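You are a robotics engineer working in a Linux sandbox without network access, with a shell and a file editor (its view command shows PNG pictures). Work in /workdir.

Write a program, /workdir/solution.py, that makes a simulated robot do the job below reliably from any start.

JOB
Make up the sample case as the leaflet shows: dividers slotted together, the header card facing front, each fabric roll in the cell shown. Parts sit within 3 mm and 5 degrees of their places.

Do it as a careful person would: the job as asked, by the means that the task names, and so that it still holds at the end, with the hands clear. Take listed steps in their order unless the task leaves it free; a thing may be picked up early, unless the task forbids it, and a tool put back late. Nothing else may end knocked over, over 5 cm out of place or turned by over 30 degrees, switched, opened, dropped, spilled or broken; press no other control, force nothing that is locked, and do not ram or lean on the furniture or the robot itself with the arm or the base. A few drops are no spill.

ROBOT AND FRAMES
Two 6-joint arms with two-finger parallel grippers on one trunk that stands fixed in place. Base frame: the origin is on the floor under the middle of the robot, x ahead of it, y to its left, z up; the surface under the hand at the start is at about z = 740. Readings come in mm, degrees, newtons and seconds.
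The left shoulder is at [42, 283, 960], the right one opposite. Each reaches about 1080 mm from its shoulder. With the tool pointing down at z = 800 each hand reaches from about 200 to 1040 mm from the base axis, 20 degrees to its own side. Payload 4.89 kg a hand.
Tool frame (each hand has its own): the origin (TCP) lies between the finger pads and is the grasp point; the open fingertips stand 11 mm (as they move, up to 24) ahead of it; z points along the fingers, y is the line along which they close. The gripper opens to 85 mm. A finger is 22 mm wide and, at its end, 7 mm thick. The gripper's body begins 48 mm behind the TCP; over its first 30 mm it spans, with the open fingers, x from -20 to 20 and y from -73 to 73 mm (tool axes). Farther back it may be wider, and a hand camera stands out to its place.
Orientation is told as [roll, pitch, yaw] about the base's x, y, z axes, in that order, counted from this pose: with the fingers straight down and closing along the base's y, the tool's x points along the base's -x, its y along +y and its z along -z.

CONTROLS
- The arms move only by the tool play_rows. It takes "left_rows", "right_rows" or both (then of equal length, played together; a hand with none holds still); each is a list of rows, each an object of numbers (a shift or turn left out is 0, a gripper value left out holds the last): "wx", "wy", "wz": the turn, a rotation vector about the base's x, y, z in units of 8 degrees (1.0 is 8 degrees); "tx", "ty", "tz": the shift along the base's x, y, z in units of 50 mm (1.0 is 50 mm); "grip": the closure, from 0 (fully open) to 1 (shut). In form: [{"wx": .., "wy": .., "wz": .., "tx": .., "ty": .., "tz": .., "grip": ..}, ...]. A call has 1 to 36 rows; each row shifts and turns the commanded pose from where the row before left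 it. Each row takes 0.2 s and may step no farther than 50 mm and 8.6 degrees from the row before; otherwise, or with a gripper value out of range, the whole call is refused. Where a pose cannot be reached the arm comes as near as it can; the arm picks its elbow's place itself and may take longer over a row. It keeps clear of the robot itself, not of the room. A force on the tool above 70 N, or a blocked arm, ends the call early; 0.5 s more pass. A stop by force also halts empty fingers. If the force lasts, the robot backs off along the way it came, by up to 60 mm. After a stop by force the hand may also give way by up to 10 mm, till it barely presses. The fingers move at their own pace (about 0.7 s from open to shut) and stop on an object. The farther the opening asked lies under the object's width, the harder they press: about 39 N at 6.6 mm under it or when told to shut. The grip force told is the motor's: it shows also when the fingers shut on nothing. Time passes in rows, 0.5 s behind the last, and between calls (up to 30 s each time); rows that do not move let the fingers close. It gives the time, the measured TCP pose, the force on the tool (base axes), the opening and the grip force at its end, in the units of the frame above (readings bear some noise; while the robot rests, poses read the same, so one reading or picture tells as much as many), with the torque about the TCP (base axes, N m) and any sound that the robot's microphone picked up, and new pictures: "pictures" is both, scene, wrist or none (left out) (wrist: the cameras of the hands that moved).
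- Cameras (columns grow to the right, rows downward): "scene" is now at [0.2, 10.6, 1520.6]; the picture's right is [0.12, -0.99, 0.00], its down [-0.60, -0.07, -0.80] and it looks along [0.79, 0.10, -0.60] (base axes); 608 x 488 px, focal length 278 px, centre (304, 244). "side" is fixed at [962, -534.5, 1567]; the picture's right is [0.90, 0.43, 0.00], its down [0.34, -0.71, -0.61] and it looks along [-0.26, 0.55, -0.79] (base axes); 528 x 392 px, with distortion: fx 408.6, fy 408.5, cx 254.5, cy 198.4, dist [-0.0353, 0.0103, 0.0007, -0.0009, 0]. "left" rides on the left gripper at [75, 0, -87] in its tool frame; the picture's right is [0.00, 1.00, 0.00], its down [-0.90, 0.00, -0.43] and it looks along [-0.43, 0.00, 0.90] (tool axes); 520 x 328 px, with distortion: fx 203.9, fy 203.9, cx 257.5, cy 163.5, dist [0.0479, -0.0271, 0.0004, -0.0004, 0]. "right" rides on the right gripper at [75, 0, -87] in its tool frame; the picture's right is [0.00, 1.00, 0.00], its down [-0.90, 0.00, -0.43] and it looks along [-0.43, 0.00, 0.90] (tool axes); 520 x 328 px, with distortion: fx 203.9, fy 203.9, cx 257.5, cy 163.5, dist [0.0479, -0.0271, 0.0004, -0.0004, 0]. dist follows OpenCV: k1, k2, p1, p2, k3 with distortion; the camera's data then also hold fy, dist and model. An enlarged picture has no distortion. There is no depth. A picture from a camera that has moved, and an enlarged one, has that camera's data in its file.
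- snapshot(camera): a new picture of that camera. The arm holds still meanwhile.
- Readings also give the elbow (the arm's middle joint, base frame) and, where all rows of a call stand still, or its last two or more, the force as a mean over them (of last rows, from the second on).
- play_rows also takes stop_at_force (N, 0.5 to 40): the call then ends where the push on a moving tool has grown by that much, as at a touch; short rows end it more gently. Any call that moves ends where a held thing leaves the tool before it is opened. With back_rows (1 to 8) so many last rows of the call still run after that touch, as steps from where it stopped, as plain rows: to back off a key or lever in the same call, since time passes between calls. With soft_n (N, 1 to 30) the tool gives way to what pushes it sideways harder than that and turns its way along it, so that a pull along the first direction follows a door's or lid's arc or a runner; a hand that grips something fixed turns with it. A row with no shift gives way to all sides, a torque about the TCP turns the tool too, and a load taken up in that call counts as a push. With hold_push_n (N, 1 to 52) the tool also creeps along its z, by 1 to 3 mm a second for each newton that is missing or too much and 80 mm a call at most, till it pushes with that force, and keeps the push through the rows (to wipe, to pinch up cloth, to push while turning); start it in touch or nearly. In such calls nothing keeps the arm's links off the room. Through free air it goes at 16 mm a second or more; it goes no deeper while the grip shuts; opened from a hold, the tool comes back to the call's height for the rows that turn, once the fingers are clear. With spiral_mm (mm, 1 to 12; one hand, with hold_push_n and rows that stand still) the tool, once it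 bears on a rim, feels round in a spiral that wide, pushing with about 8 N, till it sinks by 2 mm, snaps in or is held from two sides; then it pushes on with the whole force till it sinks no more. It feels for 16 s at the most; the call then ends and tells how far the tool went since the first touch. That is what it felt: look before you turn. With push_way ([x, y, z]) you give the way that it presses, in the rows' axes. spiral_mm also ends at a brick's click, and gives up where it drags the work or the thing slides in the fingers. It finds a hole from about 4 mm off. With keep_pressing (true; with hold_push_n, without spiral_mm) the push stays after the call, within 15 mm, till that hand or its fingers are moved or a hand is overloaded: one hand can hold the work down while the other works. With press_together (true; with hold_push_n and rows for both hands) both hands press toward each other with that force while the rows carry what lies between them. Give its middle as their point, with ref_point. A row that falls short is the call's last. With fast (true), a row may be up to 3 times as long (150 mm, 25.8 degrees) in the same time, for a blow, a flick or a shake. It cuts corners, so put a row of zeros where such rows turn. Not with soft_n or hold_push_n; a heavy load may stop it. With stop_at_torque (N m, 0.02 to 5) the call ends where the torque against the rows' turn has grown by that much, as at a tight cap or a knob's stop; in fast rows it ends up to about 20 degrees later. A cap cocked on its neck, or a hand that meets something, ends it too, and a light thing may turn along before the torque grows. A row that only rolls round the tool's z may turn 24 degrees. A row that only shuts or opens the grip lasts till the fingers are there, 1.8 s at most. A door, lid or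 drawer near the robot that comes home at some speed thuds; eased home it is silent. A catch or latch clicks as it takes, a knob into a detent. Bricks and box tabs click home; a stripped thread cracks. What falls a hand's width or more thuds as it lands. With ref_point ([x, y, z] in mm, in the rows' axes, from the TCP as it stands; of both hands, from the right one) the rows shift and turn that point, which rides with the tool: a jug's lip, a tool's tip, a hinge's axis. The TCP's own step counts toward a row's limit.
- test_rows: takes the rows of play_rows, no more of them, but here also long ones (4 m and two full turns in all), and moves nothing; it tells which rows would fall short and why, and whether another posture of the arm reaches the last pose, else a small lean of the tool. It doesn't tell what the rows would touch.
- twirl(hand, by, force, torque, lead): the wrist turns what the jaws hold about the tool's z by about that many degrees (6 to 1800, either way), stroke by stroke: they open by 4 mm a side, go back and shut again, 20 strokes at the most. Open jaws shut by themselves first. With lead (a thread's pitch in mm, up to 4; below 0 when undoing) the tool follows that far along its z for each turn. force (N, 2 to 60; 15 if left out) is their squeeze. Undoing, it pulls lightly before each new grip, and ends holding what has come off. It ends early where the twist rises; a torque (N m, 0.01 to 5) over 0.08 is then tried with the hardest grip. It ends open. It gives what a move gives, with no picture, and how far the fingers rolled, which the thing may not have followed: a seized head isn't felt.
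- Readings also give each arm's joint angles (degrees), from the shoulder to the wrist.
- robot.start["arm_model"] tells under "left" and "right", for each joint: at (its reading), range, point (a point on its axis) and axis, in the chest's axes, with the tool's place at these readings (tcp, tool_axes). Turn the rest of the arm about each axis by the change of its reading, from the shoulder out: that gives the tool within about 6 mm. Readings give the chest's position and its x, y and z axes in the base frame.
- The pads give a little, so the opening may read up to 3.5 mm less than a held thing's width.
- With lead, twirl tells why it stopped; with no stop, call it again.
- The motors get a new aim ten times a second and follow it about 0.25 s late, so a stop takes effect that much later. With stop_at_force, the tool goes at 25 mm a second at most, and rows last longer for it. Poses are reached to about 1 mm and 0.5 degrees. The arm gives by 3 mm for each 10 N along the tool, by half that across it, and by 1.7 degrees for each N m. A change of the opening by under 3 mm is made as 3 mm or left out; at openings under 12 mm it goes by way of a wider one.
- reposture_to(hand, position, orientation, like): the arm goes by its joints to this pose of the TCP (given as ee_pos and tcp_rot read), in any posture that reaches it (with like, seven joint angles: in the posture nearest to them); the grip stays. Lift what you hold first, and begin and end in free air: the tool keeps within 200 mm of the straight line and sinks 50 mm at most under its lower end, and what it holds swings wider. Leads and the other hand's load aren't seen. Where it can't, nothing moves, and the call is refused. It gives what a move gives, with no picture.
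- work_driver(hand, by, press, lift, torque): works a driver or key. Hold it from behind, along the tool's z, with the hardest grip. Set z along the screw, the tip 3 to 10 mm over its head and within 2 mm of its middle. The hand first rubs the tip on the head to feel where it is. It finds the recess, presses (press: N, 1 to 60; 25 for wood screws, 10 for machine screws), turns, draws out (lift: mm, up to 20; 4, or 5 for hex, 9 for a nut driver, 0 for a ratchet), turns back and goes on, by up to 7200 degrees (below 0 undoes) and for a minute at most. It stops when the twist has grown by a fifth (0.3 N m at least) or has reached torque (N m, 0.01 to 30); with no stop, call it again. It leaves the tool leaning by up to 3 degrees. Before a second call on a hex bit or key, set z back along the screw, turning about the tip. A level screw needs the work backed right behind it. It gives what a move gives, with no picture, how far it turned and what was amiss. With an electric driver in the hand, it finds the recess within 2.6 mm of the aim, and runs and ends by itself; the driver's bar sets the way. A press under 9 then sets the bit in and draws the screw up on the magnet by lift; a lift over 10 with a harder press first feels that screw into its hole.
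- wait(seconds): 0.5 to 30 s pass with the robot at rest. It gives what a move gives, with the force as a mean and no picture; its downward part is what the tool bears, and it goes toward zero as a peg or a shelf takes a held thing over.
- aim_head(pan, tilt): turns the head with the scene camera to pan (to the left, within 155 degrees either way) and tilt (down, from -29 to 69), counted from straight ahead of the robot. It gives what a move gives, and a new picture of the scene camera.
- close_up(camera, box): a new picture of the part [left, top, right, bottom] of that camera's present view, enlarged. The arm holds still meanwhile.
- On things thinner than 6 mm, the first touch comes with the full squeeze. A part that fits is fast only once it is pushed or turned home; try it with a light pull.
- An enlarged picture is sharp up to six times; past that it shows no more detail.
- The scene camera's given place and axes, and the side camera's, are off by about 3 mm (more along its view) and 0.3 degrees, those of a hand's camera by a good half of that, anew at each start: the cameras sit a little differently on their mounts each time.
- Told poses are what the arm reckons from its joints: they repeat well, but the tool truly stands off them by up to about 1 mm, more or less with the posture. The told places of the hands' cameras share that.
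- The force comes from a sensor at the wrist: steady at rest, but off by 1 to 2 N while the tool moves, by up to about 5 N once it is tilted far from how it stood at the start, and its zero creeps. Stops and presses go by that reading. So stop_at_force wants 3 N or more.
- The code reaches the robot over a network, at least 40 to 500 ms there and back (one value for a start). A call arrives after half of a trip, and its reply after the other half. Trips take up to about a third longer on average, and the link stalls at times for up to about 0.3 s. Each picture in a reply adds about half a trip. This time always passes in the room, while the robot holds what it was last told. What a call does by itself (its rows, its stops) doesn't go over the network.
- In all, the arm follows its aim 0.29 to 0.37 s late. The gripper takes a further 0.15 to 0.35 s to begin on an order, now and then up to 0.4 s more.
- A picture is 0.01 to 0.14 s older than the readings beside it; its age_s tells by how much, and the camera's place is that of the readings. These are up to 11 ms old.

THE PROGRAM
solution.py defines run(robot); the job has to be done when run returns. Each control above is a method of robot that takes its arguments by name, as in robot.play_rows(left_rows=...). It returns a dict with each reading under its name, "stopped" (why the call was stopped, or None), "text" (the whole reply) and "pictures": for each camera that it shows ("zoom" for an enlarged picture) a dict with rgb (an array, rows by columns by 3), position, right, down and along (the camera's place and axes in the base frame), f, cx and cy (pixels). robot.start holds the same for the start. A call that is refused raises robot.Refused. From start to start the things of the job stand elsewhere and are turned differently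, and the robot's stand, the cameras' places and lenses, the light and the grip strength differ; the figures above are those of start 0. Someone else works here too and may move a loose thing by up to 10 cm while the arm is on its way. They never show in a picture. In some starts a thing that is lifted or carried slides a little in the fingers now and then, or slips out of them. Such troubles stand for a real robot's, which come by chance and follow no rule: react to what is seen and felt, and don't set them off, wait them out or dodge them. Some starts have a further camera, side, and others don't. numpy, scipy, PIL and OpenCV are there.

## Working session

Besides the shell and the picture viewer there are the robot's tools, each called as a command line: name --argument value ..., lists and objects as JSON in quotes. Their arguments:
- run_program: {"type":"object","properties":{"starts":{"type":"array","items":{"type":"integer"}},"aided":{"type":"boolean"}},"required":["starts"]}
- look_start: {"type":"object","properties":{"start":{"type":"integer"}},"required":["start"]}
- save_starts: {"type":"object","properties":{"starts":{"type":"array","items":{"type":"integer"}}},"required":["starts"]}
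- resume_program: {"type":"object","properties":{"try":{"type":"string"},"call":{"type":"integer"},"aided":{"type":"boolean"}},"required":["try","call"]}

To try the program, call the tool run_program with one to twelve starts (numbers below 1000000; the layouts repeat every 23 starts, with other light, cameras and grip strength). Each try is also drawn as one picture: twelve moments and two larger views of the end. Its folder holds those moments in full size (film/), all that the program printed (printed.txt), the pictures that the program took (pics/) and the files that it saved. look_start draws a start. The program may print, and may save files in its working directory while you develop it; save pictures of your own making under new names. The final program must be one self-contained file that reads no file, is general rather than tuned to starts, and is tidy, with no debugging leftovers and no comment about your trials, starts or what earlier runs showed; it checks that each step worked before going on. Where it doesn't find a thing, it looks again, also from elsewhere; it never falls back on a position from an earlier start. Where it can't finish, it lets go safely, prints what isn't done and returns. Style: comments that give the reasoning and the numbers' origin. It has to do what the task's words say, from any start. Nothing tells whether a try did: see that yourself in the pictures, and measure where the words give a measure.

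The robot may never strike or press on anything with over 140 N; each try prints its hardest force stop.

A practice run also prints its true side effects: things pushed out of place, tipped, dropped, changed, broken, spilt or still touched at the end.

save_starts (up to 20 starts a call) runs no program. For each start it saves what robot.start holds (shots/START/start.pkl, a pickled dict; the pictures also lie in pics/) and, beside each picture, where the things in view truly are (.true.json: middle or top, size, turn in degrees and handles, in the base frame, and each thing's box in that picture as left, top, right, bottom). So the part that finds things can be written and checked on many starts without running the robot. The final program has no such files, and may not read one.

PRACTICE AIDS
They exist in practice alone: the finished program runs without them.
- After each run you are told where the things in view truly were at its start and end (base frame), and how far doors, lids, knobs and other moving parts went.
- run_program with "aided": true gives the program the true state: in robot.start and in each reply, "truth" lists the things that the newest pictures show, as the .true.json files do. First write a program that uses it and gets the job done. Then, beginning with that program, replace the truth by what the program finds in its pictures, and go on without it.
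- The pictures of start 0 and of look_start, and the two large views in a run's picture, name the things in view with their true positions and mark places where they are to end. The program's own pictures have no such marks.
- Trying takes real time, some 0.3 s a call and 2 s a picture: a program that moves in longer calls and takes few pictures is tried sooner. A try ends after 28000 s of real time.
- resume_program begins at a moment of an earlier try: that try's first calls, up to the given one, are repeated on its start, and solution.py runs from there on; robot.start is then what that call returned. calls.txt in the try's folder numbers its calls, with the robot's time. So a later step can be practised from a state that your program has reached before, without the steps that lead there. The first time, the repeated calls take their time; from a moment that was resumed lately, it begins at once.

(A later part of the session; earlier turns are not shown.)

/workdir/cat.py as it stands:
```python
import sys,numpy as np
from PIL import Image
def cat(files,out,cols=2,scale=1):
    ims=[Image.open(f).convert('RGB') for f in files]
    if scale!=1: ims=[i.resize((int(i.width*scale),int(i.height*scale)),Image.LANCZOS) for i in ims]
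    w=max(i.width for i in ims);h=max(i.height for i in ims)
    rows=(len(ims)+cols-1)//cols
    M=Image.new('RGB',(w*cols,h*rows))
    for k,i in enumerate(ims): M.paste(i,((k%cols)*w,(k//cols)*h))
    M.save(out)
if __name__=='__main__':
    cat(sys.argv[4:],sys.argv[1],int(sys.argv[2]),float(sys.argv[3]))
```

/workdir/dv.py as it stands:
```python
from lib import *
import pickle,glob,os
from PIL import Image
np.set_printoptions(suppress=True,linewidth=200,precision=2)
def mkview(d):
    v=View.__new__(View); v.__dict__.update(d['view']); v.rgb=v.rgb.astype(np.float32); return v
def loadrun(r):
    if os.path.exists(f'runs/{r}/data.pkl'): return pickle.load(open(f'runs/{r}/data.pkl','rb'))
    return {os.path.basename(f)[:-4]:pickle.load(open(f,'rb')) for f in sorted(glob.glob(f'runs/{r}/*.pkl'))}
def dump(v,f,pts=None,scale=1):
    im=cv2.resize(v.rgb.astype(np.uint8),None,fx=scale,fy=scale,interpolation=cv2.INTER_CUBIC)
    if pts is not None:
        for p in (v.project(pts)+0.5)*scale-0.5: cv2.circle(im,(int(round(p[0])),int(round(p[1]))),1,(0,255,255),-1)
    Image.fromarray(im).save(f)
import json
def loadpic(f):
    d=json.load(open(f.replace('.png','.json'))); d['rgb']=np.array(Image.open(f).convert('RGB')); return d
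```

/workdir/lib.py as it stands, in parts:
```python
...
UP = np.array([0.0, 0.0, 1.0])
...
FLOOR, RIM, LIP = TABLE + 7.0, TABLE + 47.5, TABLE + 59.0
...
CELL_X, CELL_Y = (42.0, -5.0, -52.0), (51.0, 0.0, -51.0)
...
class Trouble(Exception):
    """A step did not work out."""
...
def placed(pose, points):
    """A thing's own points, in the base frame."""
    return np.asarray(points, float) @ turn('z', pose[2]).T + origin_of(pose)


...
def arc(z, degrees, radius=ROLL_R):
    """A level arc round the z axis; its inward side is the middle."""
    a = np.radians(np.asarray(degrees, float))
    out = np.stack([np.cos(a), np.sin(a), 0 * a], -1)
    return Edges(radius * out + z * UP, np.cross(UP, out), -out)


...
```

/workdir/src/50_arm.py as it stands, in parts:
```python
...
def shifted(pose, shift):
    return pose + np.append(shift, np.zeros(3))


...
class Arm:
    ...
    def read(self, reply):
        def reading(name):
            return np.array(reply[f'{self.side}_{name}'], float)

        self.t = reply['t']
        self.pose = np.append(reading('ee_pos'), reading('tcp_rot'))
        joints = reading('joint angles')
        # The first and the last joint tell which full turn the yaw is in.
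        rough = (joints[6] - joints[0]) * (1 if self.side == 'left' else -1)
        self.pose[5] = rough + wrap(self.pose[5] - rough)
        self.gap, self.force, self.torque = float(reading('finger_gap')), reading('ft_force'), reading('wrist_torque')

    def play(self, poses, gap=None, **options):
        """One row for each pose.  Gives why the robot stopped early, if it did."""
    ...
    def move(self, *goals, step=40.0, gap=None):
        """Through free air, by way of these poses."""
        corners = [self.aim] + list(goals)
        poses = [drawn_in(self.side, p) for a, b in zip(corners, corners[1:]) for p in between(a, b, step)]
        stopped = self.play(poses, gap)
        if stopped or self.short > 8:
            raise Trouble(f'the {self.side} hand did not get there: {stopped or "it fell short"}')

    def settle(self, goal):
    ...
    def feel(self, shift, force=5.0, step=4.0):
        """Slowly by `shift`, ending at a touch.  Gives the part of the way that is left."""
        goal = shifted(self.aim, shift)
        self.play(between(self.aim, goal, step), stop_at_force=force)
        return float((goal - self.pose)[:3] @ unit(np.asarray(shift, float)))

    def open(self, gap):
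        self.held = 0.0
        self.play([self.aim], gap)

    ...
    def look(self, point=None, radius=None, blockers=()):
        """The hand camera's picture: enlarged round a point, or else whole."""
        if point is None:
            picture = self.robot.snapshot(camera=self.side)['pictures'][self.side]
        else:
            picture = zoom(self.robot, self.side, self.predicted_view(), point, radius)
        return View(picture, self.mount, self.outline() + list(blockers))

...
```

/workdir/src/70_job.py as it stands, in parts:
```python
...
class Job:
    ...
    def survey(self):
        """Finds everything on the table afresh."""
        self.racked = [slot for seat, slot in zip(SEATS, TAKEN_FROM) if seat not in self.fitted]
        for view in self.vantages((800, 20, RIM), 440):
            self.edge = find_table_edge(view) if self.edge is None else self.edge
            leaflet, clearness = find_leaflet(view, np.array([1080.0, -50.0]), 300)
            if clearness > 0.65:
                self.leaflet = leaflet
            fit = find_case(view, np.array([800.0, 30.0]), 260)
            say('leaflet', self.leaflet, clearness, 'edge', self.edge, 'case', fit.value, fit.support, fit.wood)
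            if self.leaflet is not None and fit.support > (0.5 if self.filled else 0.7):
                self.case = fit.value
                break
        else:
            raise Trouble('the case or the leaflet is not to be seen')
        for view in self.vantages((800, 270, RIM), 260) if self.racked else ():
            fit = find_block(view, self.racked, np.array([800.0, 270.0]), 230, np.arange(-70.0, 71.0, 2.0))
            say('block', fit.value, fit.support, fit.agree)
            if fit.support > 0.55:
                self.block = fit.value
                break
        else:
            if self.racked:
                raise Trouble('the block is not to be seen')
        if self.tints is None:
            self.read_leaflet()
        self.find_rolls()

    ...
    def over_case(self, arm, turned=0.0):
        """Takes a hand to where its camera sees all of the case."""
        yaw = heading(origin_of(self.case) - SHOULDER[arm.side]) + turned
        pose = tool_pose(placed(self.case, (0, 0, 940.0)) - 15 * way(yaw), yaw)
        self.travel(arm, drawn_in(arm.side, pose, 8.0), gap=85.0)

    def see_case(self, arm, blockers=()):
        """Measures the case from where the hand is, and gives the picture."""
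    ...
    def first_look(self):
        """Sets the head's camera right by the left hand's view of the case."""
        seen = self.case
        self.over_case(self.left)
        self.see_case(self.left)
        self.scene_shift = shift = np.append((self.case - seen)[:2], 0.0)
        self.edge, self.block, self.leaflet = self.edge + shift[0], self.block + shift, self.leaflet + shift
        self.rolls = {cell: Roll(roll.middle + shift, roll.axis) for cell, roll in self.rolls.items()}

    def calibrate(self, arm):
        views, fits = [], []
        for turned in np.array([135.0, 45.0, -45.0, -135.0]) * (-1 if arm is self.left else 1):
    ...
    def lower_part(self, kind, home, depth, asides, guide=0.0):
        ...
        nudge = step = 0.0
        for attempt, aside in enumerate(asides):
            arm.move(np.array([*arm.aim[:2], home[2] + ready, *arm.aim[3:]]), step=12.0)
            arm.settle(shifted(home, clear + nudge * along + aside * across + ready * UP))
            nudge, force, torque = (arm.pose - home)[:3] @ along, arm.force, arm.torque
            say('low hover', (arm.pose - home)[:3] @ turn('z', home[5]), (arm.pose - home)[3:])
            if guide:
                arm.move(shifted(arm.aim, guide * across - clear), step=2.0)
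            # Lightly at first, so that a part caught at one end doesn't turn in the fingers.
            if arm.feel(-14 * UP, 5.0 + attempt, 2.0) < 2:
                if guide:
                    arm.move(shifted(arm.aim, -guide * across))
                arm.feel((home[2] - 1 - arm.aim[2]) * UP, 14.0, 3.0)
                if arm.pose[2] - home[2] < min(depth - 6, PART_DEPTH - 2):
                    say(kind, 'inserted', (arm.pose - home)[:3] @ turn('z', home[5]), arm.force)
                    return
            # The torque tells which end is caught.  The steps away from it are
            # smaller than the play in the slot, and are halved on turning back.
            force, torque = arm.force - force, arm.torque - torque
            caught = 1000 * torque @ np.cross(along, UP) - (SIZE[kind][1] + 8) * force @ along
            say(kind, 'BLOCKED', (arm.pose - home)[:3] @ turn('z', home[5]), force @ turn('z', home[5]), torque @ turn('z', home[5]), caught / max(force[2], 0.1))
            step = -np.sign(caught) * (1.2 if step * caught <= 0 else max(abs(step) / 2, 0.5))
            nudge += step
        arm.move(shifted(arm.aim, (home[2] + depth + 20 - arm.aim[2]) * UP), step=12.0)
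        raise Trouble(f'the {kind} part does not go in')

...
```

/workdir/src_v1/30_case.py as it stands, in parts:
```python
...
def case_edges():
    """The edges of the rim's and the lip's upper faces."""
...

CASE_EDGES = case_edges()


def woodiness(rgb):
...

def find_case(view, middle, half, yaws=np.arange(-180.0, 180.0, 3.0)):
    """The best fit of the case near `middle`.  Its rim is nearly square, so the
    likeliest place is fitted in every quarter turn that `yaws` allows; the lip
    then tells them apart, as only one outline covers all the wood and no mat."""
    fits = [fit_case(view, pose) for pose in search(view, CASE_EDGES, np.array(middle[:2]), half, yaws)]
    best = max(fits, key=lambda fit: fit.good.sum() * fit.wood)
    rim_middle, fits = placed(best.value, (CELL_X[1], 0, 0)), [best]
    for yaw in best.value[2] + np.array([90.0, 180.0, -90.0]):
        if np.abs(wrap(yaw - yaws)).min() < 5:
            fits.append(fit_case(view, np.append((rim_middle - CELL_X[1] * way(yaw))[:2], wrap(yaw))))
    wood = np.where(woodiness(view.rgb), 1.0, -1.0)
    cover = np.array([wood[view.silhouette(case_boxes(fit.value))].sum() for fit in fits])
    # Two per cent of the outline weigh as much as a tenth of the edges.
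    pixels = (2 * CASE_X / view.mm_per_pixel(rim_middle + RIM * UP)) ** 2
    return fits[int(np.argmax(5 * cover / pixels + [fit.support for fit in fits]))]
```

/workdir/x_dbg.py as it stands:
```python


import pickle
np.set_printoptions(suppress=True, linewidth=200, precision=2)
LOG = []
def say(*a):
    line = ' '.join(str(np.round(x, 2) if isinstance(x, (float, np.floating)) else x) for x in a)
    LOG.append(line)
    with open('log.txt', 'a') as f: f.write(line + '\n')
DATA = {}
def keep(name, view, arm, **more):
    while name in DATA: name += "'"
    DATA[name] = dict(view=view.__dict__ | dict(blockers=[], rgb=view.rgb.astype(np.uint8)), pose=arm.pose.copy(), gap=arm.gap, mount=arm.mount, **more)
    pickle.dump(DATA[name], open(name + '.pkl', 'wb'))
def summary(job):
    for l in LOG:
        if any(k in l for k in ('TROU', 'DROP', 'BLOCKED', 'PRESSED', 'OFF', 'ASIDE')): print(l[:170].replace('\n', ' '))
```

run_program --starts '[53,58,60]'

```text
start 53: the program ran to its end; ended at 499 s after 295 calls; force stops 0; side effects: none; picture: runs/012_start53/film.png
truly, at the start (base frame, mm): sample case middle [853.0, -20.0, 769.0], turned -90.0 degrees; long divider middle [827.0, 200.0, 768.0], turned -92.0 degrees; cross divider middle [907.0, 197.0, 768.0], turned -92.0 degrees; long divider middle [867.0, 198.0, 768.0], turned -92.0 degrees; cross divider middle [947.0, 196.0, 768.0], turned -92.0 degrees; header card middle [984.0, 195.0, 810.0], turned -92.0 degrees; fabric roll middle [856.0, -271.0, 775.0], turned -111.0 degrees; fabric roll middle [984.0, -352.0, 775.0], turned -11.0 degrees; fabric roll middle [704.0, -183.0, 775.0], turned -88.0 degrees; fabric roll middle [930.0, -172.0, 775.0], turned -90.0 degrees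; fabric roll middle [733.0, -370.0, 775.0], turned -111.0 degrees; fabric roll middle [987.0, -253.0, 775.0], turned 9.0 degrees; fabric roll middle [677.0, -250.0, 775.0], turned -83.0 degrees; fabric roll middle [867.0, -377.0, 775.0], turned -118.0 degrees; fabric roll middle [766.0, -211.0, 775.0], turned -90.0 degrees
truly, at the end (base frame, mm): sample case middle [829.0, -21.0, 769.0], turned -84.0 degrees; long divider middle [848.0, -19.0, 767.0], turned -84.0 degrees; cross divider middle [827.0, -47.0, 767.0], turned -174.0 degrees; long divider middle [801.0, -24.0, 767.0], turned -84.0 degrees; cross divider middle [822.0, 4.0, 767.0], turned -174.0 degrees; header card middle [906.0, -11.0, 809.0], turned -84.0 degrees; fabric roll middle [866.0, 34.0, 782.0], turned -75.0 degrees; fabric roll middle [871.0, -17.0, 782.0], turned 31.0 degrees; fabric roll middle [875.0, -68.0, 782.0], turned -62.0 degrees; fabric roll middle [818.0, 28.0, 782.0], turned -60.0 degrees; fabric roll middle [824.0, -21.0, 782.0], turned -70.0 degrees; fabric roll middle [987.0, -253.0, 775.0], turned 9.0 degrees; fabric roll middle [680.0, -239.0, 775.0], turned -84.0 degrees; fabric roll middle [867.0, -377.0, 775.0], turned -118.0 degrees; fabric roll middle [766.0, -211.0, 775.0], turned -90.0 degrees
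not done: the case is not where it was
DROP left [907.4 196.  820.6   0.1   0.1  88. ] from [872.3 197.1 795.4] 2.7 stopped in row 3 (left hand): the held thing left the tool; the commanded pose is now the mea
TROUBLE the left hand lost what it held
DROP right [ 700.7 -159.1  903.1    0.1  -28.    25.9] from [ 666.8 -252.5  814.4] 3.0 stopped in row 5 (right hand): the held thing left the tool; the commanded pose is 
TROUBLE the right hand lost what it held
TROUBLE the case is not where it was
TROUBLE the case is not where it was
TROUBLE the case is not where it was

start 58: the program ran to its end; ended at 523 s after 319 calls; force stops 0; side effects: none; picture: runs/012_start58/film.png
truly, at the start (base frame, mm): sample case middle [855.0, -25.0, 769.0], turned -95.0 degrees; long divider middle [793.0, 187.0, 768.0], turned -103.0 degrees; cross divider middle [871.0, 170.0, 768.0], turned -103.0 degrees; long divider middle [832.0, 178.0, 768.0], turned -103.0 degrees; cross divider middle [910.0, 161.0, 768.0], turned -103.0 degrees; header card middle [946.0, 153.0, 810.0], turned -103.0 degrees; fabric roll middle [867.0, -258.0, 775.0], turned 93.0 degrees; fabric roll middle [1004.0, -248.0, 775.0], turned -118.0 degrees; fabric roll middle [777.0, -179.0, 775.0], turned -110.0 degrees; fabric roll middle [931.0, -165.0, 775.0], turned -91.0 degrees; fabric roll middle [721.0, -308.0, 775.0], turned -72.0 degrees; fabric roll middle [936.0, -265.0, 775.0], turned -79.0 degrees; fabric roll middle [702.0, -213.0, 775.0], turned 128.0 degrees; fabric roll middle [964.0, -355.0, 775.0], turned -57.0 degrees; fabric roll middle [850.0, -158.0, 775.0], turned -95.0 degrees; slotted block middle [871.0, 170.0, 750.0], turned -103.0 degrees
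truly, at the end (base frame, mm): sample case middle [818.0, -33.0, 769.0], turned -83.0 degrees; long divider middle [836.0, -31.0, 767.0], turned -83.0 degrees; cross divider middle [816.0, -59.0, 767.0], turned -173.0 degrees; long divider middle [790.0, -37.0, 767.0], turned -83.0 degrees; cross divider middle [810.0, -9.0, 767.0], turned -173.0 degrees; header card middle [894.0, -25.0, 809.0], turned -83.0 degrees; fabric roll middle [853.0, 21.0, 782.0], turned 128.0 degrees; fabric roll middle [858.0, -28.0, 782.0], turned -81.0 degrees; fabric roll middle [864.0, -80.0, 782.0], turned -82.0 degrees; fabric roll middle [807.0, 17.0, 782.0], turned -60.0 degrees; fabric roll middle [812.0, -34.0, 782.0], turned -35.0 degrees; fabric roll middle [818.0, -85.0, 782.0], turned -43.0 degrees; fabric roll middle [760.0, 10.0, 782.0], turned 156.0 degrees; fabric roll middle [765.0, -40.0, 782.0], turned -14.0 degrees; fabric roll middle [771.0, -91.0, 782.0], turned -66.0 degrees
done
cross BLOCKED [-0.07 -0.4  41.98] [0.17 0.58 1.  ] [-0.01  0.04  0.03] -48.94
cross BLOCKED [ 0.3   0.26 42.78] [-0.75  0.49  1.2 ] [-0.08 -0.06  0.02] 81.24
cross BLOCKED [-0.56 -0.24 40.58] [-1.01 -0.89  0.9 ] [0.14 0.   0.01] 49.49

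start 60: the program ran to its end; ended at 391 s after 253 calls; force stops 0; side effects: sc orange is still touched; picture: runs/012_start60/film.png
truly, at the start (base frame, mm): sample case middle [874.0, 62.0, 769.0], turned -108.0 degrees; long divider middle [808.0, 276.0, 768.0], turned -97.0 degrees; cross divider middle [887.0, 266.0, 768.0], turned -97.0 degrees; long divider middle [848.0, 271.0, 768.0], turned -97.0 degrees; cross divider middle [927.0, 260.0, 768.0], turned -97.0 degrees; header card middle [964.0, 256.0, 810.0], turned -97.0 degrees; fabric roll middle [859.0, -169.0, 775.0], turned -128.0 degrees; fabric roll middle [826.0, -314.0, 775.0], turned 25.0 degrees; fabric roll middle [722.0, -16.0, 775.0], turned -125.0 degrees; fabric roll middle [974.0, -87.0, 775.0], turned -95.0 degrees; fabric roll middle [672.0, -144.0, 775.0], turned -76.0 degrees; fabric roll middle [950.0, -190.0, 775.0], turned -123.0 degrees; fabric roll middle [773.0, -175.0, 775.0], turned -90.0 degrees; fabric roll middle [748.0, -267.0, 775.0], turned -79.0 degrees; fabric roll middle [790.0, -90.0, 775.0], turned -106.0 degrees
truly, at the end (base frame, mm): sample case middle [848.0, 54.0, 769.0], turned -84.0 degrees; long divider middle [867.0, 55.0, 767.0], turned -84.0 degrees; cross divider middle [846.0, 28.0, 767.0], turned -174.0 degrees; long divider middle [820.0, 51.0, 767.0], turned -84.0 degrees; cross divider middle [841.0, 79.0, 767.0], turned -174.0 degrees; header card middle [925.0, 62.0, 809.0], turned -84.0 degrees; fabric roll middle [885.0, 108.0, 782.0], turned -101.0 degrees; fabric roll middle [889.0, 58.0, 782.0], turned 63.0 degrees; fabric roll middle [793.0, 100.0, 782.0], turned 164.0 degrees; fabric roll middle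 [838.0, 103.0, 782.0], turned -69.0 degrees; fabric roll middle [843.0, 54.0, 782.0], turned -167.0 degrees; fabric roll middle [950.0, -190.0, 775.0], turned -123.0 degrees; fabric roll middle [773.0, -175.0, 775.0], turned -90.0 degrees; fabric roll middle [748.0, -267.0, 775.0], turned -79.0 degrees; fabric roll middle [788.0, -100.0, 776.0], turned -147.0 degrees; slotted block middle [888.0, 266.0, 750.0], turned -97.0 degrees
not done: the left hand did not get there: it fell short
card BLOCKED [ 0.75 -1.57 38.26] [ 0.08 -0.21  1.8 ] [ 0.05 -0.04 -0.04] 19.0
TROUBLE a roll is not where it was
TROUBLE the left hand did not get there: it fell short
```

```bash
cd /workdir && tail -n 22 runs/012_start53/log.txt | cut -c1-170; echo; grep -A14 "^plan 2" runs/012_start60/log.txt | cut -c1-170| head -40; tail -n 8 runs/012_start60/log.txt | cut -c1-170; grep -h "discs" -A0 runs/012*/log.txt
```

```text
TROUBLE the right hand lost what it held
leaflet [1053.09 -146.     -8.  ] 0.79 edge 610.66 case [ 818.96  -21.49 -174.33   -4.56] 0.81 0.8
spots [0.95, 0.91, 0.91, 0.91, 0.91, 0.9, 0.87, 0.82, 0.78, 0.6, 0.59, 0.58]
plan 6 6.5
roll 6 right [ 0.    0.   16.38] spot 0.92 fit [ 6.9  -1.52 -1.49  0.02 -0.09] 0.88 colour 0.03 0.32
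held [-0.6   0.4  -0.63] [-0.28  0.19] 0.83
see_case [ 821.32  -21.9  -173.97    0.11] [ 2.37 -0.42  0.36] support 0.63 229
TROUBLE the case is not where it was
leaflet [1053.09 -146.     -8.  ] 0.79 edge 610.66 case [ 818.95  -21.42 -174.3    -4.48] 0.82 0.8
spots [0.94, 0.91, 0.91, 0.91, 0.9, 0.9, 0.87, 0.82, 0.79, 0.6, 0.58, 0.58]
plan 6 6.5
roll 6 right [ 0.    0.   16.36] spot 0.92 fit [ 5.86 -1.45 -1.42  0.01 -0.11] 0.86 colour 0.03 0.32
held [-1.85  0.25 -1.8 ] [0.31 0.  ] 0.8
see_case [ 821.11  -21.75 -174.      0.11] [ 2.16 -0.33  0.3 ] support 0.63 230
TROUBLE the case is not where it was
leaflet [1053.09 -146.     -8.  ] 0.79 edge 610.66 case [ 818.94  -21.42 -174.31   -4.46] 0.82 0.8
spots [0.95, 0.91, 0.91, 0.91, 0.91, 0.9, 0.87, 0.82, 0.79, 0.62, 0.59, 0.58]
plan 6 6.5
roll 6 right [ 0.    0.   16.63] spot 0.92 fit [ 6.11 -2.27 -1.52  0.04 -0.09] 0.89 colour 0.03 0.32
held [-0.58  0.06 -3.51] [ 0.1  -0.05] 0.81
see_case [ 821.15  -21.66 -174.01    0.09] [ 2.21 -0.24  0.3 ] support 0.63 231
TROUBLE the case is not where it was

plan 2 6.57
roll 2 right [  0.  -28.   31.5] spot 0.46 fit [ -0.21 -20.15  -0.68   0.01   0.02] 0.09 colour 0.57 0.18
TROUBLE a roll is not where it was
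leaflet [1023.76  137.02    0.  ] 0.65 edge 615.76 case [ 836.85   53.44 -174.38    0.41] 0.79 0.85
spots [0.96, 0.94, 0.94, 0.93, 0.92, 0.92, 0.92, 0.91, 0.91, 0.61, 0.6, 0.59]
plan 2 6.57
roll 2 left [  0.   -28.   -69.42] spot 0.88 fit [ 0.63 -0.5  -1.01 -0.07  0.11] 0.88 colour 0.02 0.27
held [-1.13 -0.74  0.73] [ 0.89 -0.26] 0.85
see_case [ 837.91   53.73 -174.37    0.02] [1.06 0.29 0.02] support 0.72 276
inserted [0.32 0.03 8.03 0.1  0.3  0.07] [-0.8 -0.8  1.9]
see_case [ 837.97   53.7  -174.4    -0.06] [ 0.07 -0.03 -0.04] support 0.67 255
set 2 [-0.65 -0.05 -0.76] 0.89 0.03 0.26
plan 4 5.49
roll 4 left [  0.   -14.   -42.72] spot 0.86 fit [-0.33  1.46 -1.69 -0.08  0.05] 0.89 colour 0.02 0.38
held [ 0.33 -0.6   0.56] [-0.65 -0.05] 0.87
see_case [ 837.69   53.65 -174.41    0.12] [-0.28 -0.05 -0.  ] support 0.73 264
inserted [-0.49  0.1  -0.32  0.   -0.4  -0.09] [-0.5 -0.8  3.2]
see_case [ 837.77   53.87 -174.41    0.12] [ 0.08  0.22 -0.  ] support 0.68 250
set 4 [ 0.49 -0.02 -0.76] 0.9 0.04 0.39
plan 6 -2.07
plan 6 -2.07
plan 5 -5.17
plan 7 -2.07
plan 8 9.98
roll 8 left [  0.   -28.     5.15] spot 0.93 fit [-0.2  -0.27 -1.48  0.12  0.03] 0.95 colour 0.05 0.31
held [-1.9   0.26  1.08] [-0.17 -0.09] 0.87
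see_case [ 836.97   53.78 -174.39   -0.13] [-0.8  -0.09  0.02] support 0.67 164
TROUBLE the left hand did not get there: it fell short
discs [0.04 0.03 0.06 0.2  0.05 0.05 0.1  0.   0.1 ] [0.36 0.34 0.27 0.37 0.42 0.41 0.32 0.   0.36]
--
discs [0.03 0.02 0.05 0.34 0.04 0.03 0.13 0.08 0.17] [0.37 0.33 0.23 0.4  0.41 0.39 0.32 0.35 0.35]
--
discs [0.04 0.02 0.06 0.21 0.06 0.05 0.13 0.1  0.13] [0.36 0.33 0.25 0.37 0.41 0.41 0.29 0.34 0.36]
```

```bash
cd /workdir && cat > t_x.py <<'E'
from dv import *
D=loadrun('012_start60')
for i,k in enumerate(['pick2',"pick2'"]):
    d=D[k]; v=mkview(d); dump(v,f'v/r{i}.png',arc(0,np.arange(0,360,10.)).points+d['top']); print(d['top'],d['pose'])
E
python3 t_x.py; python3 cat.py v/a.png 2 1 v/r0.png v/r1.png
```

```text
[722.31 -14.16 810.  ] [711.8 -20.6 859.9   0.  -28.1  31.4]
[687.75 -96.   810.  ] [682.6 -85.5 859.6   0.  -28.1 -69.1]
```

View /workdir/v/a.png

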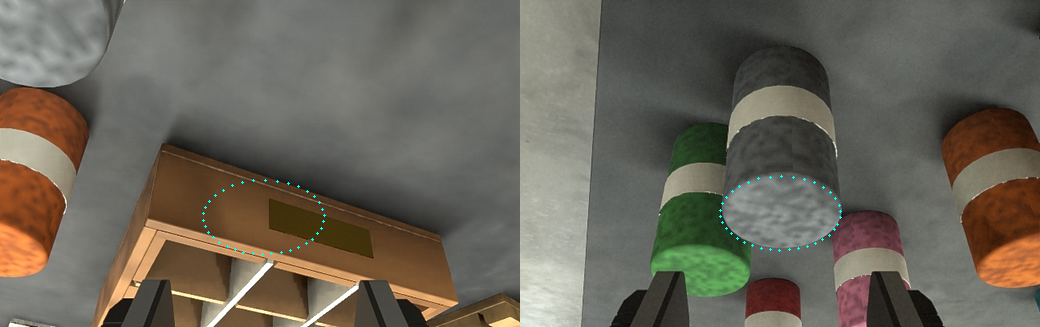

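```bash
cd /workdir && python3 - <<'E'
p='src/70_job.py'; s=open(p).read()
s=s.replace('''            fit = find_case(view, np.array([800.0, 30.0]), 260)
''','''            # The card hides the lip, so the case's way round is then known only from before.
            fit = find_case(view, np.array([800.0, 30.0]), 260,
                            self.case[2] + np.arange(-42.0, 43.0, 3.0) if self.fitted else ALL_ROUND)
''')
s=s.replace('''        self.over_case(self.left)
        self.see_case(self.left)
        self.scene_shift = shift = np.append((self.case - seen)[:2], 0.0)
''','''        self.over_case(self.left)
        fit = find_case(self.left.look(placed(seen, (0, 0, RIM)), 150), seen, 24)
        say('first', fit.value, fit.value - seen, fit.support)
        if fit.support < 0.7:
            raise Trouble('the case is not where it was seen')
        self.case = fit.value
        self.scene_shift = shift = (placed(self.case, (CELL_X[1], 0, 0)) - placed(seen, (CELL_X[1], 0, 0))) * (1, 1, 0)
''')
s=s.replace('''            # Lightly at first, so that a part caught at one end doesn't turn in the fingers.
            if arm.feel(-14 * UP, 5.0 + attempt, 2.0) < 2:''','''            # A groove's flare takes a firm push; the card would only turn in the fingers.
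            if arm.feel(-14 * UP, 6.0 if kind == 'card' else 12.0, 2.0) < 2:''')
s=s.replace('''            force, torque = arm.force - force, arm.torque - torque
''','''            if arm.force[2] - force[2] < 4:
                arm.play([shifted(arm.aim, -1.8 * UP)])
            force, torque = arm.force - force, arm.torque - torque
''')
open(p,'w').write(s)
p='src/30_case.py'; s=open(p).read()
s=s.replace("CASE_EDGES = case_edges()\n","CASE_EDGES = case_edges()\nALL_ROUND = np.arange(-180.0, 180.0, 3.0)\n").replace("yaws=np.arange(-180.0, 180.0, 3.0)):","yaws=ALL_ROUND):")
open(p,'w').write(s)
p='src/50_arm.py'; s=open(p).read()
s=s.replace('''        if stopped or self.short > 8:
''','''        if stopped or self.short > 8:
            say('SHORT', self.side, self.pose, poses[-1], self.text[-500:])
''').replace("self.t = reply['t']","self.t, self.text = reply['t'], reply['text']")
open(p,'w').write(s)
E
./build.sh x_dbg.py
```

```text
(no output)
```

run_program --starts '[62,63,64,65,66,67,68,69]'

```text
start 62: the program ran to its end; ended at 163 s after 85 calls; force stops 0; side effects: none; picture: runs/013_start62/film.png
truly, at the start (base frame, mm): sample case middle [851.0, 157.0, 769.0], turned -105.0 degrees; long divider middle [676.0, 355.0, 768.0], turned -63.0 degrees; cross divider middle [747.0, 392.0, 768.0], turned -63.0 degrees; long divider middle [711.0, 374.0, 768.0], turned -63.0 degrees; cross divider middle [783.0, 410.0, 768.0], turned -63.0 degrees; header card middle [816.0, 427.0, 810.0], turned -63.0 degrees; fabric roll middle [794.0, -84.0, 775.0], turned -97.0 degrees; fabric roll middle [931.0, -142.0, 775.0], turned 155.0 degrees; fabric roll middle [687.0, 76.0, 775.0], turned -109.0 degrees; fabric roll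 middle [894.0, -1.0, 775.0], turned -90.0 degrees; fabric roll middle [713.0, -157.0, 775.0], turned -97.0 degrees; fabric roll middle [897.0, -66.0, 775.0], turned -65.0 degrees; fabric roll middle [617.0, 17.0, 775.0], turned -63.0 degrees; fabric roll middle [791.0, -171.0, 775.0], turned 131.0 degrees; fabric roll middle [738.0, -17.0, 775.0], turned 104.0 degrees; slotted block middle [747.0, 392.0, 750.0], turned -63.0 degrees
truly, at the end (base frame, mm): sample case middle [835.0, 141.0, 769.0], turned -88.0 degrees; long divider middle [853.0, 141.0, 767.0], turned -88.0 degrees; cross divider middle [745.0, 391.0, 768.0], turned -63.0 degrees; long divider middle [806.0, 140.0, 767.0], turned -88.0 degrees; cross divider middle [781.0, 409.0, 768.0], turned -63.0 degrees; header card middle [813.0, 426.0, 810.0], turned -63.0 degrees; fabric roll middle [794.0, -84.0, 775.0], turned -97.0 degrees; fabric roll middle [931.0, -142.0, 775.0], turned 155.0 degrees; fabric roll middle [687.0, 76.0, 775.0], turned -109.0 degrees; fabric roll middle [894.0, -1.0, 775.0], turned -90.0 degrees; fabric roll middle [713.0, -157.0, 775.0], turned -97.0 degrees; fabric roll middle [897.0, -66.0, 775.0], turned -65.0 degrees; fabric roll middle [617.0, 17.0, 775.0], turned -63.0 degrees; fabric roll middle [791.0, -171.0, 775.0], turned 131.0 degrees; fabric roll middle [738.0, -17.0, 775.0], turned 104.0 degrees
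not done: the long part is not in its slot
DROP left [805.9 139.6 814.4   0.2   0.2  92.5] from [710.2 372.1 794.8] 16.0 stopped in row 5 (left hand): the held thing left the tool; the commanded pose is now the me
TROUBLE the left hand lost what it held
TROUBLE the long part is not in its slot
TROUBLE the long part is not in its slot
TROUBLE the long part is not in its slot

start 63: the program ran to its end; ended at 438 s after 296 calls; force stops 0; side effects: none; picture: runs/013_start63/film.png
truly, at the start (base frame, mm): sample case middle [824.0, -31.0, 769.0], turned -83.0 degrees; long divider middle [782.0, 164.0, 768.0], turned -77.0 degrees; cross divider middle [860.0, 182.0, 768.0], turned -77.0 degrees; long divider middle [821.0, 173.0, 768.0], turned -77.0 degrees; cross divider middle [899.0, 191.0, 768.0], turned -77.0 degrees; header card middle [935.0, 199.0, 810.0], turned -77.0 degrees; fabric roll middle [857.0, -265.0, 775.0], turned -99.0 degrees; fabric roll middle [930.0, -386.0, 775.0], turned -93.0 degrees; fabric roll middle [687.0, -123.0, 775.0], turned -84.0 degrees; fabric roll middle [968.0, -166.0, 775.0], turned -73.0 degrees; fabric roll middle [713.0, -261.0, 775.0], turned -85.0 degrees; fabric roll middle [953.0, -248.0, 775.0], turned 101.0 degrees; fabric roll middle [764.0, -192.0, 775.0], turned -62.0 degrees; fabric roll middle [866.0, -331.0, 775.0], turned -92.0 degrees; fabric roll middle [897.0, -183.0, 775.0], turned -79.0 degrees; slotted block middle [860.0, 182.0, 750.0], turned -77.0 degrees
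truly, at the end (base frame, mm): sample case middle [825.0, -31.0, 769.0], turned -83.0 degrees; long divider middle [844.0, -29.0, 767.0], turned -83.0 degrees; cross divider middle [824.0, -57.0, 767.0], turned -173.0 degrees; long divider middle [797.0, -34.0, 767.0], turned -83.0 degrees; cross divider middle [817.0, -6.0, 767.0], turned -173.0 degrees; header card middle [901.0, -20.0, 809.0], turned -83.0 degrees; fabric roll middle [860.0, 24.0, 782.0], turned -63.0 degrees; fabric roll middle [866.0, -26.0, 782.0], turned -49.0 degrees; fabric roll middle [871.0, -76.0, 782.0], turned -35.0 degrees; fabric roll middle [812.0, 19.0, 782.0], turned -42.0 degrees; fabric roll middle [819.0, -31.0, 782.0], turned -52.0 degrees; fabric roll middle [825.0, -82.0, 782.0], turned 138.0 degrees; fabric roll middle [767.0, 13.0, 782.0], turned -33.0 degrees; fabric roll middle [772.0, -38.0, 782.0], turned -51.0 degrees; fabric roll middle [779.0, -88.0, 782.0], turned -48.0 degrees
done
TROUBLE the right fingers closed to 0 mm, not 40

start 64: the program ran to its end; ended at 651 s after 380 calls; force stops 0; side effects: none; picture: runs/013_start64/film.png
truly, at the start (base frame, mm): sample case middle [843.0, 126.0, 769.0], turned 93.0 degrees; long divider middle [795.0, 342.0, 768.0], turned -97.0 degrees; cross divider middle [875.0, 332.0, 768.0], turned -97.0 degrees; long divider middle [835.0, 337.0, 768.0], turned -97.0 degrees; cross divider middle [914.0, 328.0, 768.0], turned -97.0 degrees; header card middle [951.0, 323.0, 810.0], turned -97.0 degrees; fabric roll middle [796.0, -132.0, 775.0], turned 13.0 degrees; fabric roll middle [892.0, -210.0, 775.0], turned -67.0 degrees; fabric roll middle [636.0, 85.0, 775.0], turned -119.0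 degrees; fabric roll middle [912.0, -41.0, 775.0], turned -132.0 degrees; fabric roll middle [634.0, -56.0, 775.0], turned -107.0 degrees; fabric roll middle [889.0, -132.0, 775.0], turned -127.0 degrees; fabric roll middle [705.0, -88.0, 775.0], turned -90.0 degrees; fabric roll middle [803.0, -219.0, 775.0], turned -123.0 degrees; fabric roll middle [832.0, -26.0, 775.0], turned -87.0 degrees
truly, at the end (base frame, mm): sample case middle [779.0, 110.0, 769.0], turned -68.0 degrees; long divider middle [797.0, 117.0, 767.0], turned -68.0 degrees; cross divider middle [785.0, 84.0, 767.0], turned -158.0 degrees; long divider middle [753.0, 99.0, 767.0], turned -68.0 degrees; cross divider middle [766.0, 132.0, 767.0], turned -158.0 degrees; header card middle [851.0, 139.0, 809.0], turned -68.0 degrees; fabric roll middle [799.0, 173.0, 782.0], turned 54.0 degrees; fabric roll middle [818.0, 125.0, 782.0], turned -19.0 degrees; fabric roll middle [837.0, 77.0, 782.0], turned -99.0 degrees; fabric roll middle [756.0, 153.0, 782.0], turned -94.0 degrees; fabric roll middle [775.0, 107.0, 782.0], turned -77.0 degrees; fabric roll middle [793.0, 60.0, 782.0], turned -85.0 degrees; fabric roll middle [711.0, 136.0, 782.0], turned -56.0 degrees; fabric roll middle [731.0, 89.0, 782.0], turned -77.0 degrees; fabric roll middle [750.0, 42.0, 782.0], turned -52.0 degrees
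done
card BLOCKED [ 0.64 -2.67 37.49] [-0.56  0.22  1.8 ] [ 0.19 -0.07  0.03] 77.59
card BLOCKED [-1.23 -2.24 37.09] [0.11 0.82 2.  ] [ 0.06  0.09 -0.01] -50.21
card BLOCKED [-0.17 -1.48 36.29] [-0.59  1.75  3.5 ] [-0.04  0.01  0.05] 18.06
card BLOCKED [-0.47 -2.76 35.69] [0.8  1.72 3.  ] [ 0.07 -0.02  0.02] -30.02
card BLOCKED [ 0.76 -1.86 35.49] [-1.65  0.99  2.5 ] [ 0.06 -0.11  0.04] 132.39
card BLOCKED [-0.12 -3.23 35.19] [-0.48  2.03  4.8 ] [ 0.11 -0.14  0.  ] 42.27
card BLOCKED [-1.25 -1.48 34.49] [-1.13  0.67  4.6 ] [ 0.01 -0.14  0.07] 63.77
card BLOCKED [-2.94 -2.73 34.19] [-2.11  1.18  3.9 ] [ 0.11 -0.03  0.01] 80.24
TROUBLE the card part does not go in

start 65: the program ran to its end; ended at 454 s after 304 calls; force stops 0; side effects: none; picture: runs/013_start65/film.png
truly, at the start (base frame, mm): sample case middle [831.0, 51.0, 769.0], turned -98.0 degrees; long divider middle [663.0, 281.0, 768.0], turned -96.0 degrees; cross divider middle [742.0, 272.0, 768.0], turned -96.0 degrees; long divider middle [703.0, 276.0, 768.0], turned -96.0 degrees; cross divider middle [782.0, 267.0, 768.0], turned -96.0 degrees; header card middle [819.0, 263.0, 810.0], turned -96.0 degrees; fabric roll middle [849.0, -173.0, 775.0], turned -76.0 degrees; fabric roll middle [991.0, -266.0, 775.0], turned -74.0 degrees; fabric roll middle [721.0, -111.0, 775.0], turned -97.0 degrees; fabric roll middle [990.0, -14.0, 775.0], turned -108.0 degrees; fabric roll middle [745.0, -242.0, 775.0], turned -122.0 degrees; fabric roll middle [934.0, -136.0, 775.0], turned -89.0 degrees; fabric roll middle [780.0, -117.0, 775.0], turned -88.0 degrees; fabric roll middle [867.0, -275.0, 775.0], turned 0.0 degrees; fabric roll middle [842.0, -110.0, 775.0],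 turned -93.0 degrees; slotted block middle [742.0, 272.0, 750.0], turned -96.0 degrees
truly, at the end (base frame, mm): sample case middle [829.0, 50.0, 769.0], turned -93.0 degrees; long divider middle [848.0, 49.0, 767.0], turned -93.0 degrees; cross divider middle [823.0, 25.0, 767.0], turned 177.0 degrees; long divider middle [801.0, 51.0, 767.0], turned -93.0 degrees; cross divider middle [826.0, 76.0, 767.0], turned 177.0 degrees; header card middle [906.0, 46.0, 809.0], turned -93.0 degrees; fabric roll middle [873.0, 99.0, 782.0], turned -66.0 degrees; fabric roll middle [870.0, 47.0, 782.0], turned -47.0 degrees; fabric roll middle [869.0, -3.0, 782.0], turned -85.0 degrees; fabric roll middle [827.0, 101.0, 782.0], turned -85.0 degrees; fabric roll middle [824.0, 51.0, 782.0], turned -94.0 degrees; fabric roll middle [821.0, -1.0, 782.0], turned -69.0 degrees; fabric roll middle [780.0, 103.0, 782.0], turned -74.0 degrees; fabric roll middle [776.0, 52.0, 782.0], turned 27.0 degrees; fabric roll middle [774.0, 2.0, 782.0], turned -78.0 degrees
done
TROUBLE a roll is not where it was

start 66: the program ran to its end; ended at 459 s after 303 calls; force stops 0; side effects: none; picture: runs/013_start66/film.png
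truly, at the start (base frame, mm): sample case middle [764.0, 74.0, 769.0], turned -96.0 degrees; long divider middle [681.0, 298.0, 768.0], turned -104.0 degrees; cross divider middle [759.0, 278.0, 768.0], turned -104.0 degrees; long divider middle [720.0, 288.0, 768.0], turned -104.0 degrees; cross divider middle [797.0, 268.0, 768.0], turned -104.0 degrees; header card middle [833.0, 259.0, 810.0], turned -104.0 degrees; fabric roll middle [800.0, -169.0, 775.0], turned -95.0 degrees; fabric roll middle [872.0, -256.0, 775.0], turned -127.0 degrees; fabric roll middle [635.0, -72.0, 775.0], turned -82.0 degrees; fabric roll middle [908.0, 19.0, 775.0], turned -66.0 degrees; fabric roll middle [667.0, -170.0, 775.0], turned 91.0 degrees; fabric roll middle [891.0, -168.0, 775.0], turned -82.0 degrees; fabric roll middle [737.0, -154.0, 775.0], turned -78.0 degrees; fabric roll middle [760.0, -256.0, 775.0], turned -119.0 degrees; fabric roll middle [848.0, -77.0, 775.0], turned -80.0 degrees; slotted block middle [759.0, 278.0, 750.0], turned -104.0 degrees
truly, at the end (base frame, mm): sample case middle [765.0, 73.0, 769.0], turned -96.0 degrees; long divider middle [783.0, 71.0, 767.0], turned -96.0 degrees; cross divider middle [758.0, 48.0, 767.0], turned 174.0 degrees; long divider middle [737.0, 76.0, 767.0], turned -96.0 degrees; cross divider middle [762.0, 99.0, 767.0], turned 174.0 degrees; header card middle [841.0, 66.0, 809.0], turned -96.0 degrees; fabric roll middle [810.0, 119.0, 782.0], turned -79.0 degrees; fabric roll middle [805.0, 68.0, 782.0], turned -104.0 degrees; fabric roll middle [801.0, 18.0, 782.0], turned -76.0 degrees; fabric roll middle [764.0, 124.0, 782.0], turned -119.0 degrees; fabric roll middle [759.0, 72.0, 782.0], turned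 101.0 degrees; fabric roll middle [754.0, 22.0, 782.0], turned -64.0 degrees; fabric roll middle [717.0, 129.0, 782.0], turned -65.0 degrees; fabric roll middle [713.0, 78.0, 782.0], turned -98.0 degrees; fabric roll middle [707.0, 27.0, 782.0], turned -69.0 degrees
done
cross BLOCKED [-0.82  0.11 34.76] [-5.65  0.21  4.3 ] [ 0.12 -0.15  0.  ] 97.69
OFF 2

start 67: the program ran to its end; ended at 458 s after 299 calls; force stops 0; side effects: none; picture: runs/013_start67/film.png
truly, at the start (base frame, mm): sample case middle [842.0, 121.0, 769.0], turned -100.0 degrees; long divider middle [711.0, 382.0, 768.0], turned -111.0 degrees; cross divider middle [786.0, 353.0, 768.0], turned -111.0 degrees; long divider middle [748.0, 368.0, 768.0], turned -111.0 degrees; cross divider middle [823.0, 339.0, 768.0], turned -111.0 degrees; header card middle [858.0, 326.0, 810.0], turned -111.0 degrees; fabric roll middle [816.0, -106.0, 775.0], turned -81.0 degrees; fabric roll middle [985.0, -86.0, 775.0], turned -104.0 degrees; fabric roll middle [695.0, -21.0, 775.0], turned -141.0 degrees; fabric roll middle [906.0, -60.0, 775.0], turned -84.0 degrees; fabric roll middle [748.0, -264.0, 775.0], turned -13.0 degrees; fabric roll middle [878.0, -160.0, 775.0], turned -87.0 degrees; fabric roll middle [687.0, -152.0, 775.0], turned -66.0 degrees; fabric roll middle [839.0, -236.0, 775.0], turned -93.0 degrees; fabric roll middle [764.0, -27.0, 775.0], turned -100.0 degrees; slotted block middle [786.0, 353.0, 750.0], turned -111.0 degrees
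truly, at the end (base frame, mm): sample case middle [843.0, 121.0, 769.0], turned -95.0 degrees; long divider middle [862.0, 119.0, 767.0], turned -95.0 degrees; cross divider middle [836.0, 96.0, 767.0], turned 175.0 degrees; long divider middle [815.0, 123.0, 767.0], turned -95.0 degrees; cross divider middle [841.0, 146.0, 767.0], turned 175.0 degrees; header card middle [920.0, 114.0, 809.0], turned -95.0 degrees; fabric roll middle [889.0, 167.0, 782.0], turned -69.0 degrees; fabric roll middle [884.0, 117.0, 782.0], turned -89.0 degrees; fabric roll middle [880.0, 65.0, 782.0], turned -139.0 degrees; fabric roll middle [842.0, 171.0, 782.0], turned -68.0 degrees; fabric roll middle [837.0, 121.0, 782.0], turned 10.0 degrees; fabric roll middle [833.0, 69.0, 782.0], turned -70.0 degrees; fabric roll middle [795.0, 174.0, 782.0], turned -54.0 degrees; fabric roll middle [791.0, 125.0, 782.0], turned -72.0 degrees; fabric roll middle [787.0, 74.0, 782.0], turned -94.0 degrees
done

start 68: the program ran to its end; ended at 460 s after 307 calls; force stops 0; side effects: none; picture: runs/013_start68/film.png
truly, at the start (base frame, mm): sample case middle [801.0, 43.0, 769.0], turned -12.0 degrees; long divider middle [680.0, 269.0, 768.0], turned -88.0 degrees; cross divider middle [760.0, 272.0, 768.0], turned -88.0 degrees; long divider middle [720.0, 271.0, 768.0], turned -88.0 degrees; cross divider middle [800.0, 273.0, 768.0], turned -88.0 degrees; header card middle [837.0, 275.0, 810.0], turned -88.0 degrees; fabric roll middle [845.0, -181.0, 775.0], turned -103.0 degrees; fabric roll middle [943.0, -266.0, 775.0], turned -76.0 degrees; fabric roll middle [706.0, -99.0, 775.0], turned -103.0 degrees; fabric roll middle [913.0, -112.0,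 775.0], turned -85.0 degrees; fabric roll middle [733.0, -242.0, 775.0], turned -155.0 degrees; fabric roll middle [908.0, -184.0, 775.0], turned -83.0 degrees; fabric roll middle [775.0, -130.0, 775.0], turned -70.0 degrees; fabric roll middle [854.0, -256.0, 775.0], turned -92.0 degrees; fabric roll middle [842.0, -96.0, 775.0], turned -7.0 degrees; slotted block middle [760.0, 272.0, 750.0], turned -88.0 degrees
truly, at the end (base frame, mm): sample case middle [801.0, 54.0, 769.0], turned -72.0 degrees; long divider middle [819.0, 60.0, 767.0], turned -72.0 degrees; cross divider middle [804.0, 28.0, 767.0], turned -162.0 degrees; long divider middle [774.0, 45.0, 767.0], turned -72.0 degrees; cross divider middle [788.0, 76.0, 767.0], turned -161.0 degrees; header card middle [874.0, 78.0, 809.0], turned -72.0 degrees; fabric roll middle [824.0, 116.0, 782.0], turned -61.0 degrees; fabric roll middle [841.0, 66.0, 782.0], turned -27.0 degrees; fabric roll middle [857.0, 17.0, 782.0], turned -71.0 degrees; fabric roll middle [779.0, 100.0, 782.0], turned -47.0 degrees; fabric roll middle [796.0, 52.0, 782.0], turned -112.0 degrees; fabric roll middle [812.0, 3.0, 782.0], turned -40.0 degrees; fabric roll middle [735.0, 84.0, 782.0], turned -34.0 degrees; fabric roll middle [751.0, 37.0, 782.0], turned -45.0 degrees; fabric roll middle [767.0, -12.0, 782.0], turned 31.0 degrees
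done
card BLOCKED [-0.01 -2.31 38.91] [0.09 1.55 4.2 ] [ 0.26 -0.15  0.01] 32.36

start 69: the program ran to its end; ended at 491 s after 304 calls; force stops 0; side effects: none; picture: runs/013_start69/film.png
truly, at the start (base frame, mm): sample case middle [789.0, -10.0, 769.0], turned -101.0 degrees; long divider middle [647.0, 182.0, 768.0], turned -57.0 degrees; cross divider middle [714.0, 226.0, 768.0], turned -57.0 degrees; long divider middle [680.0, 204.0, 768.0], turned -57.0 degrees; cross divider middle [747.0, 248.0, 768.0], turned -57.0 degrees; header card middle [778.0, 269.0, 810.0], turned -57.0 degrees; fabric roll middle [735.0, -219.0, 775.0], turned -89.0 degrees; fabric roll middle [891.0, -292.0, 775.0], turned -79.0 degrees; fabric roll middle [646.0, -127.0, 775.0], turned -95.0 degrees; fabric roll middle [831.0, -163.0, 775.0], turned -94.0 degrees; fabric roll middle [611.0, -289.0, 775.0], turned -86.0 degrees; fabric roll middle [931.0, -217.0, 775.0], turned -113.0 degrees; fabric roll middle [619.0, -230.0, 775.0], turned -87.0 degrees; fabric roll middle [683.0, -308.0, 775.0], turned 111.0 degrees; fabric roll middle [721.0, -163.0, 775.0], turned -92.0 degrees; slotted block middle [714.0, 226.0, 750.0], turned -57.0 degrees
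truly, at the end (base frame, mm): sample case middle [789.0, -10.0, 769.0], turned -101.0 degrees; long divider middle [807.0, -13.0, 767.0], turned -101.0 degrees; cross divider middle [780.0, -34.0, 767.0], turned 169.0 degrees; long divider middle [761.0, -5.0, 767.0], turned -101.0 degrees; cross divider middle [789.0, 16.0, 767.0], turned 169.0 degrees; header card middle [864.0, -25.0, 809.0], turned -101.0 degrees; fabric roll middle [839.0, 32.0, 782.0], turned -106.0 degrees; fabric roll middle [830.0, -17.0, 782.0], turned -58.0 degrees; fabric roll middle [820.0, -68.0, 782.0], turned -92.0 degrees; fabric roll middle [792.0, 41.0, 782.0], turned -83.0 degrees; fabric roll middle [783.0, -10.0, 782.0], turned -80.0 degrees; fabric roll middle [774.0, -59.0, 782.0], turned -97.0 degrees; fabric roll middle [747.0, 49.0, 782.0], turned -76.0 degrees; fabric roll middle [737.0, -2.0, 782.0], turned 130.0 degrees; fabric roll middle [727.0, -51.0, 782.0], turned -84.0 degrees
done
card BLOCKED [ 0.53 -1.84 38.7 ] [-0.78  1.99  4.5 ] [ 0.13 -0.09  0.01] 42.52
card BLOCKED [-0.12 -2.16 38.6 ] [-0.07  2.02  5.1 ] [ 0.29 -0.12  0.01] 25.3
```

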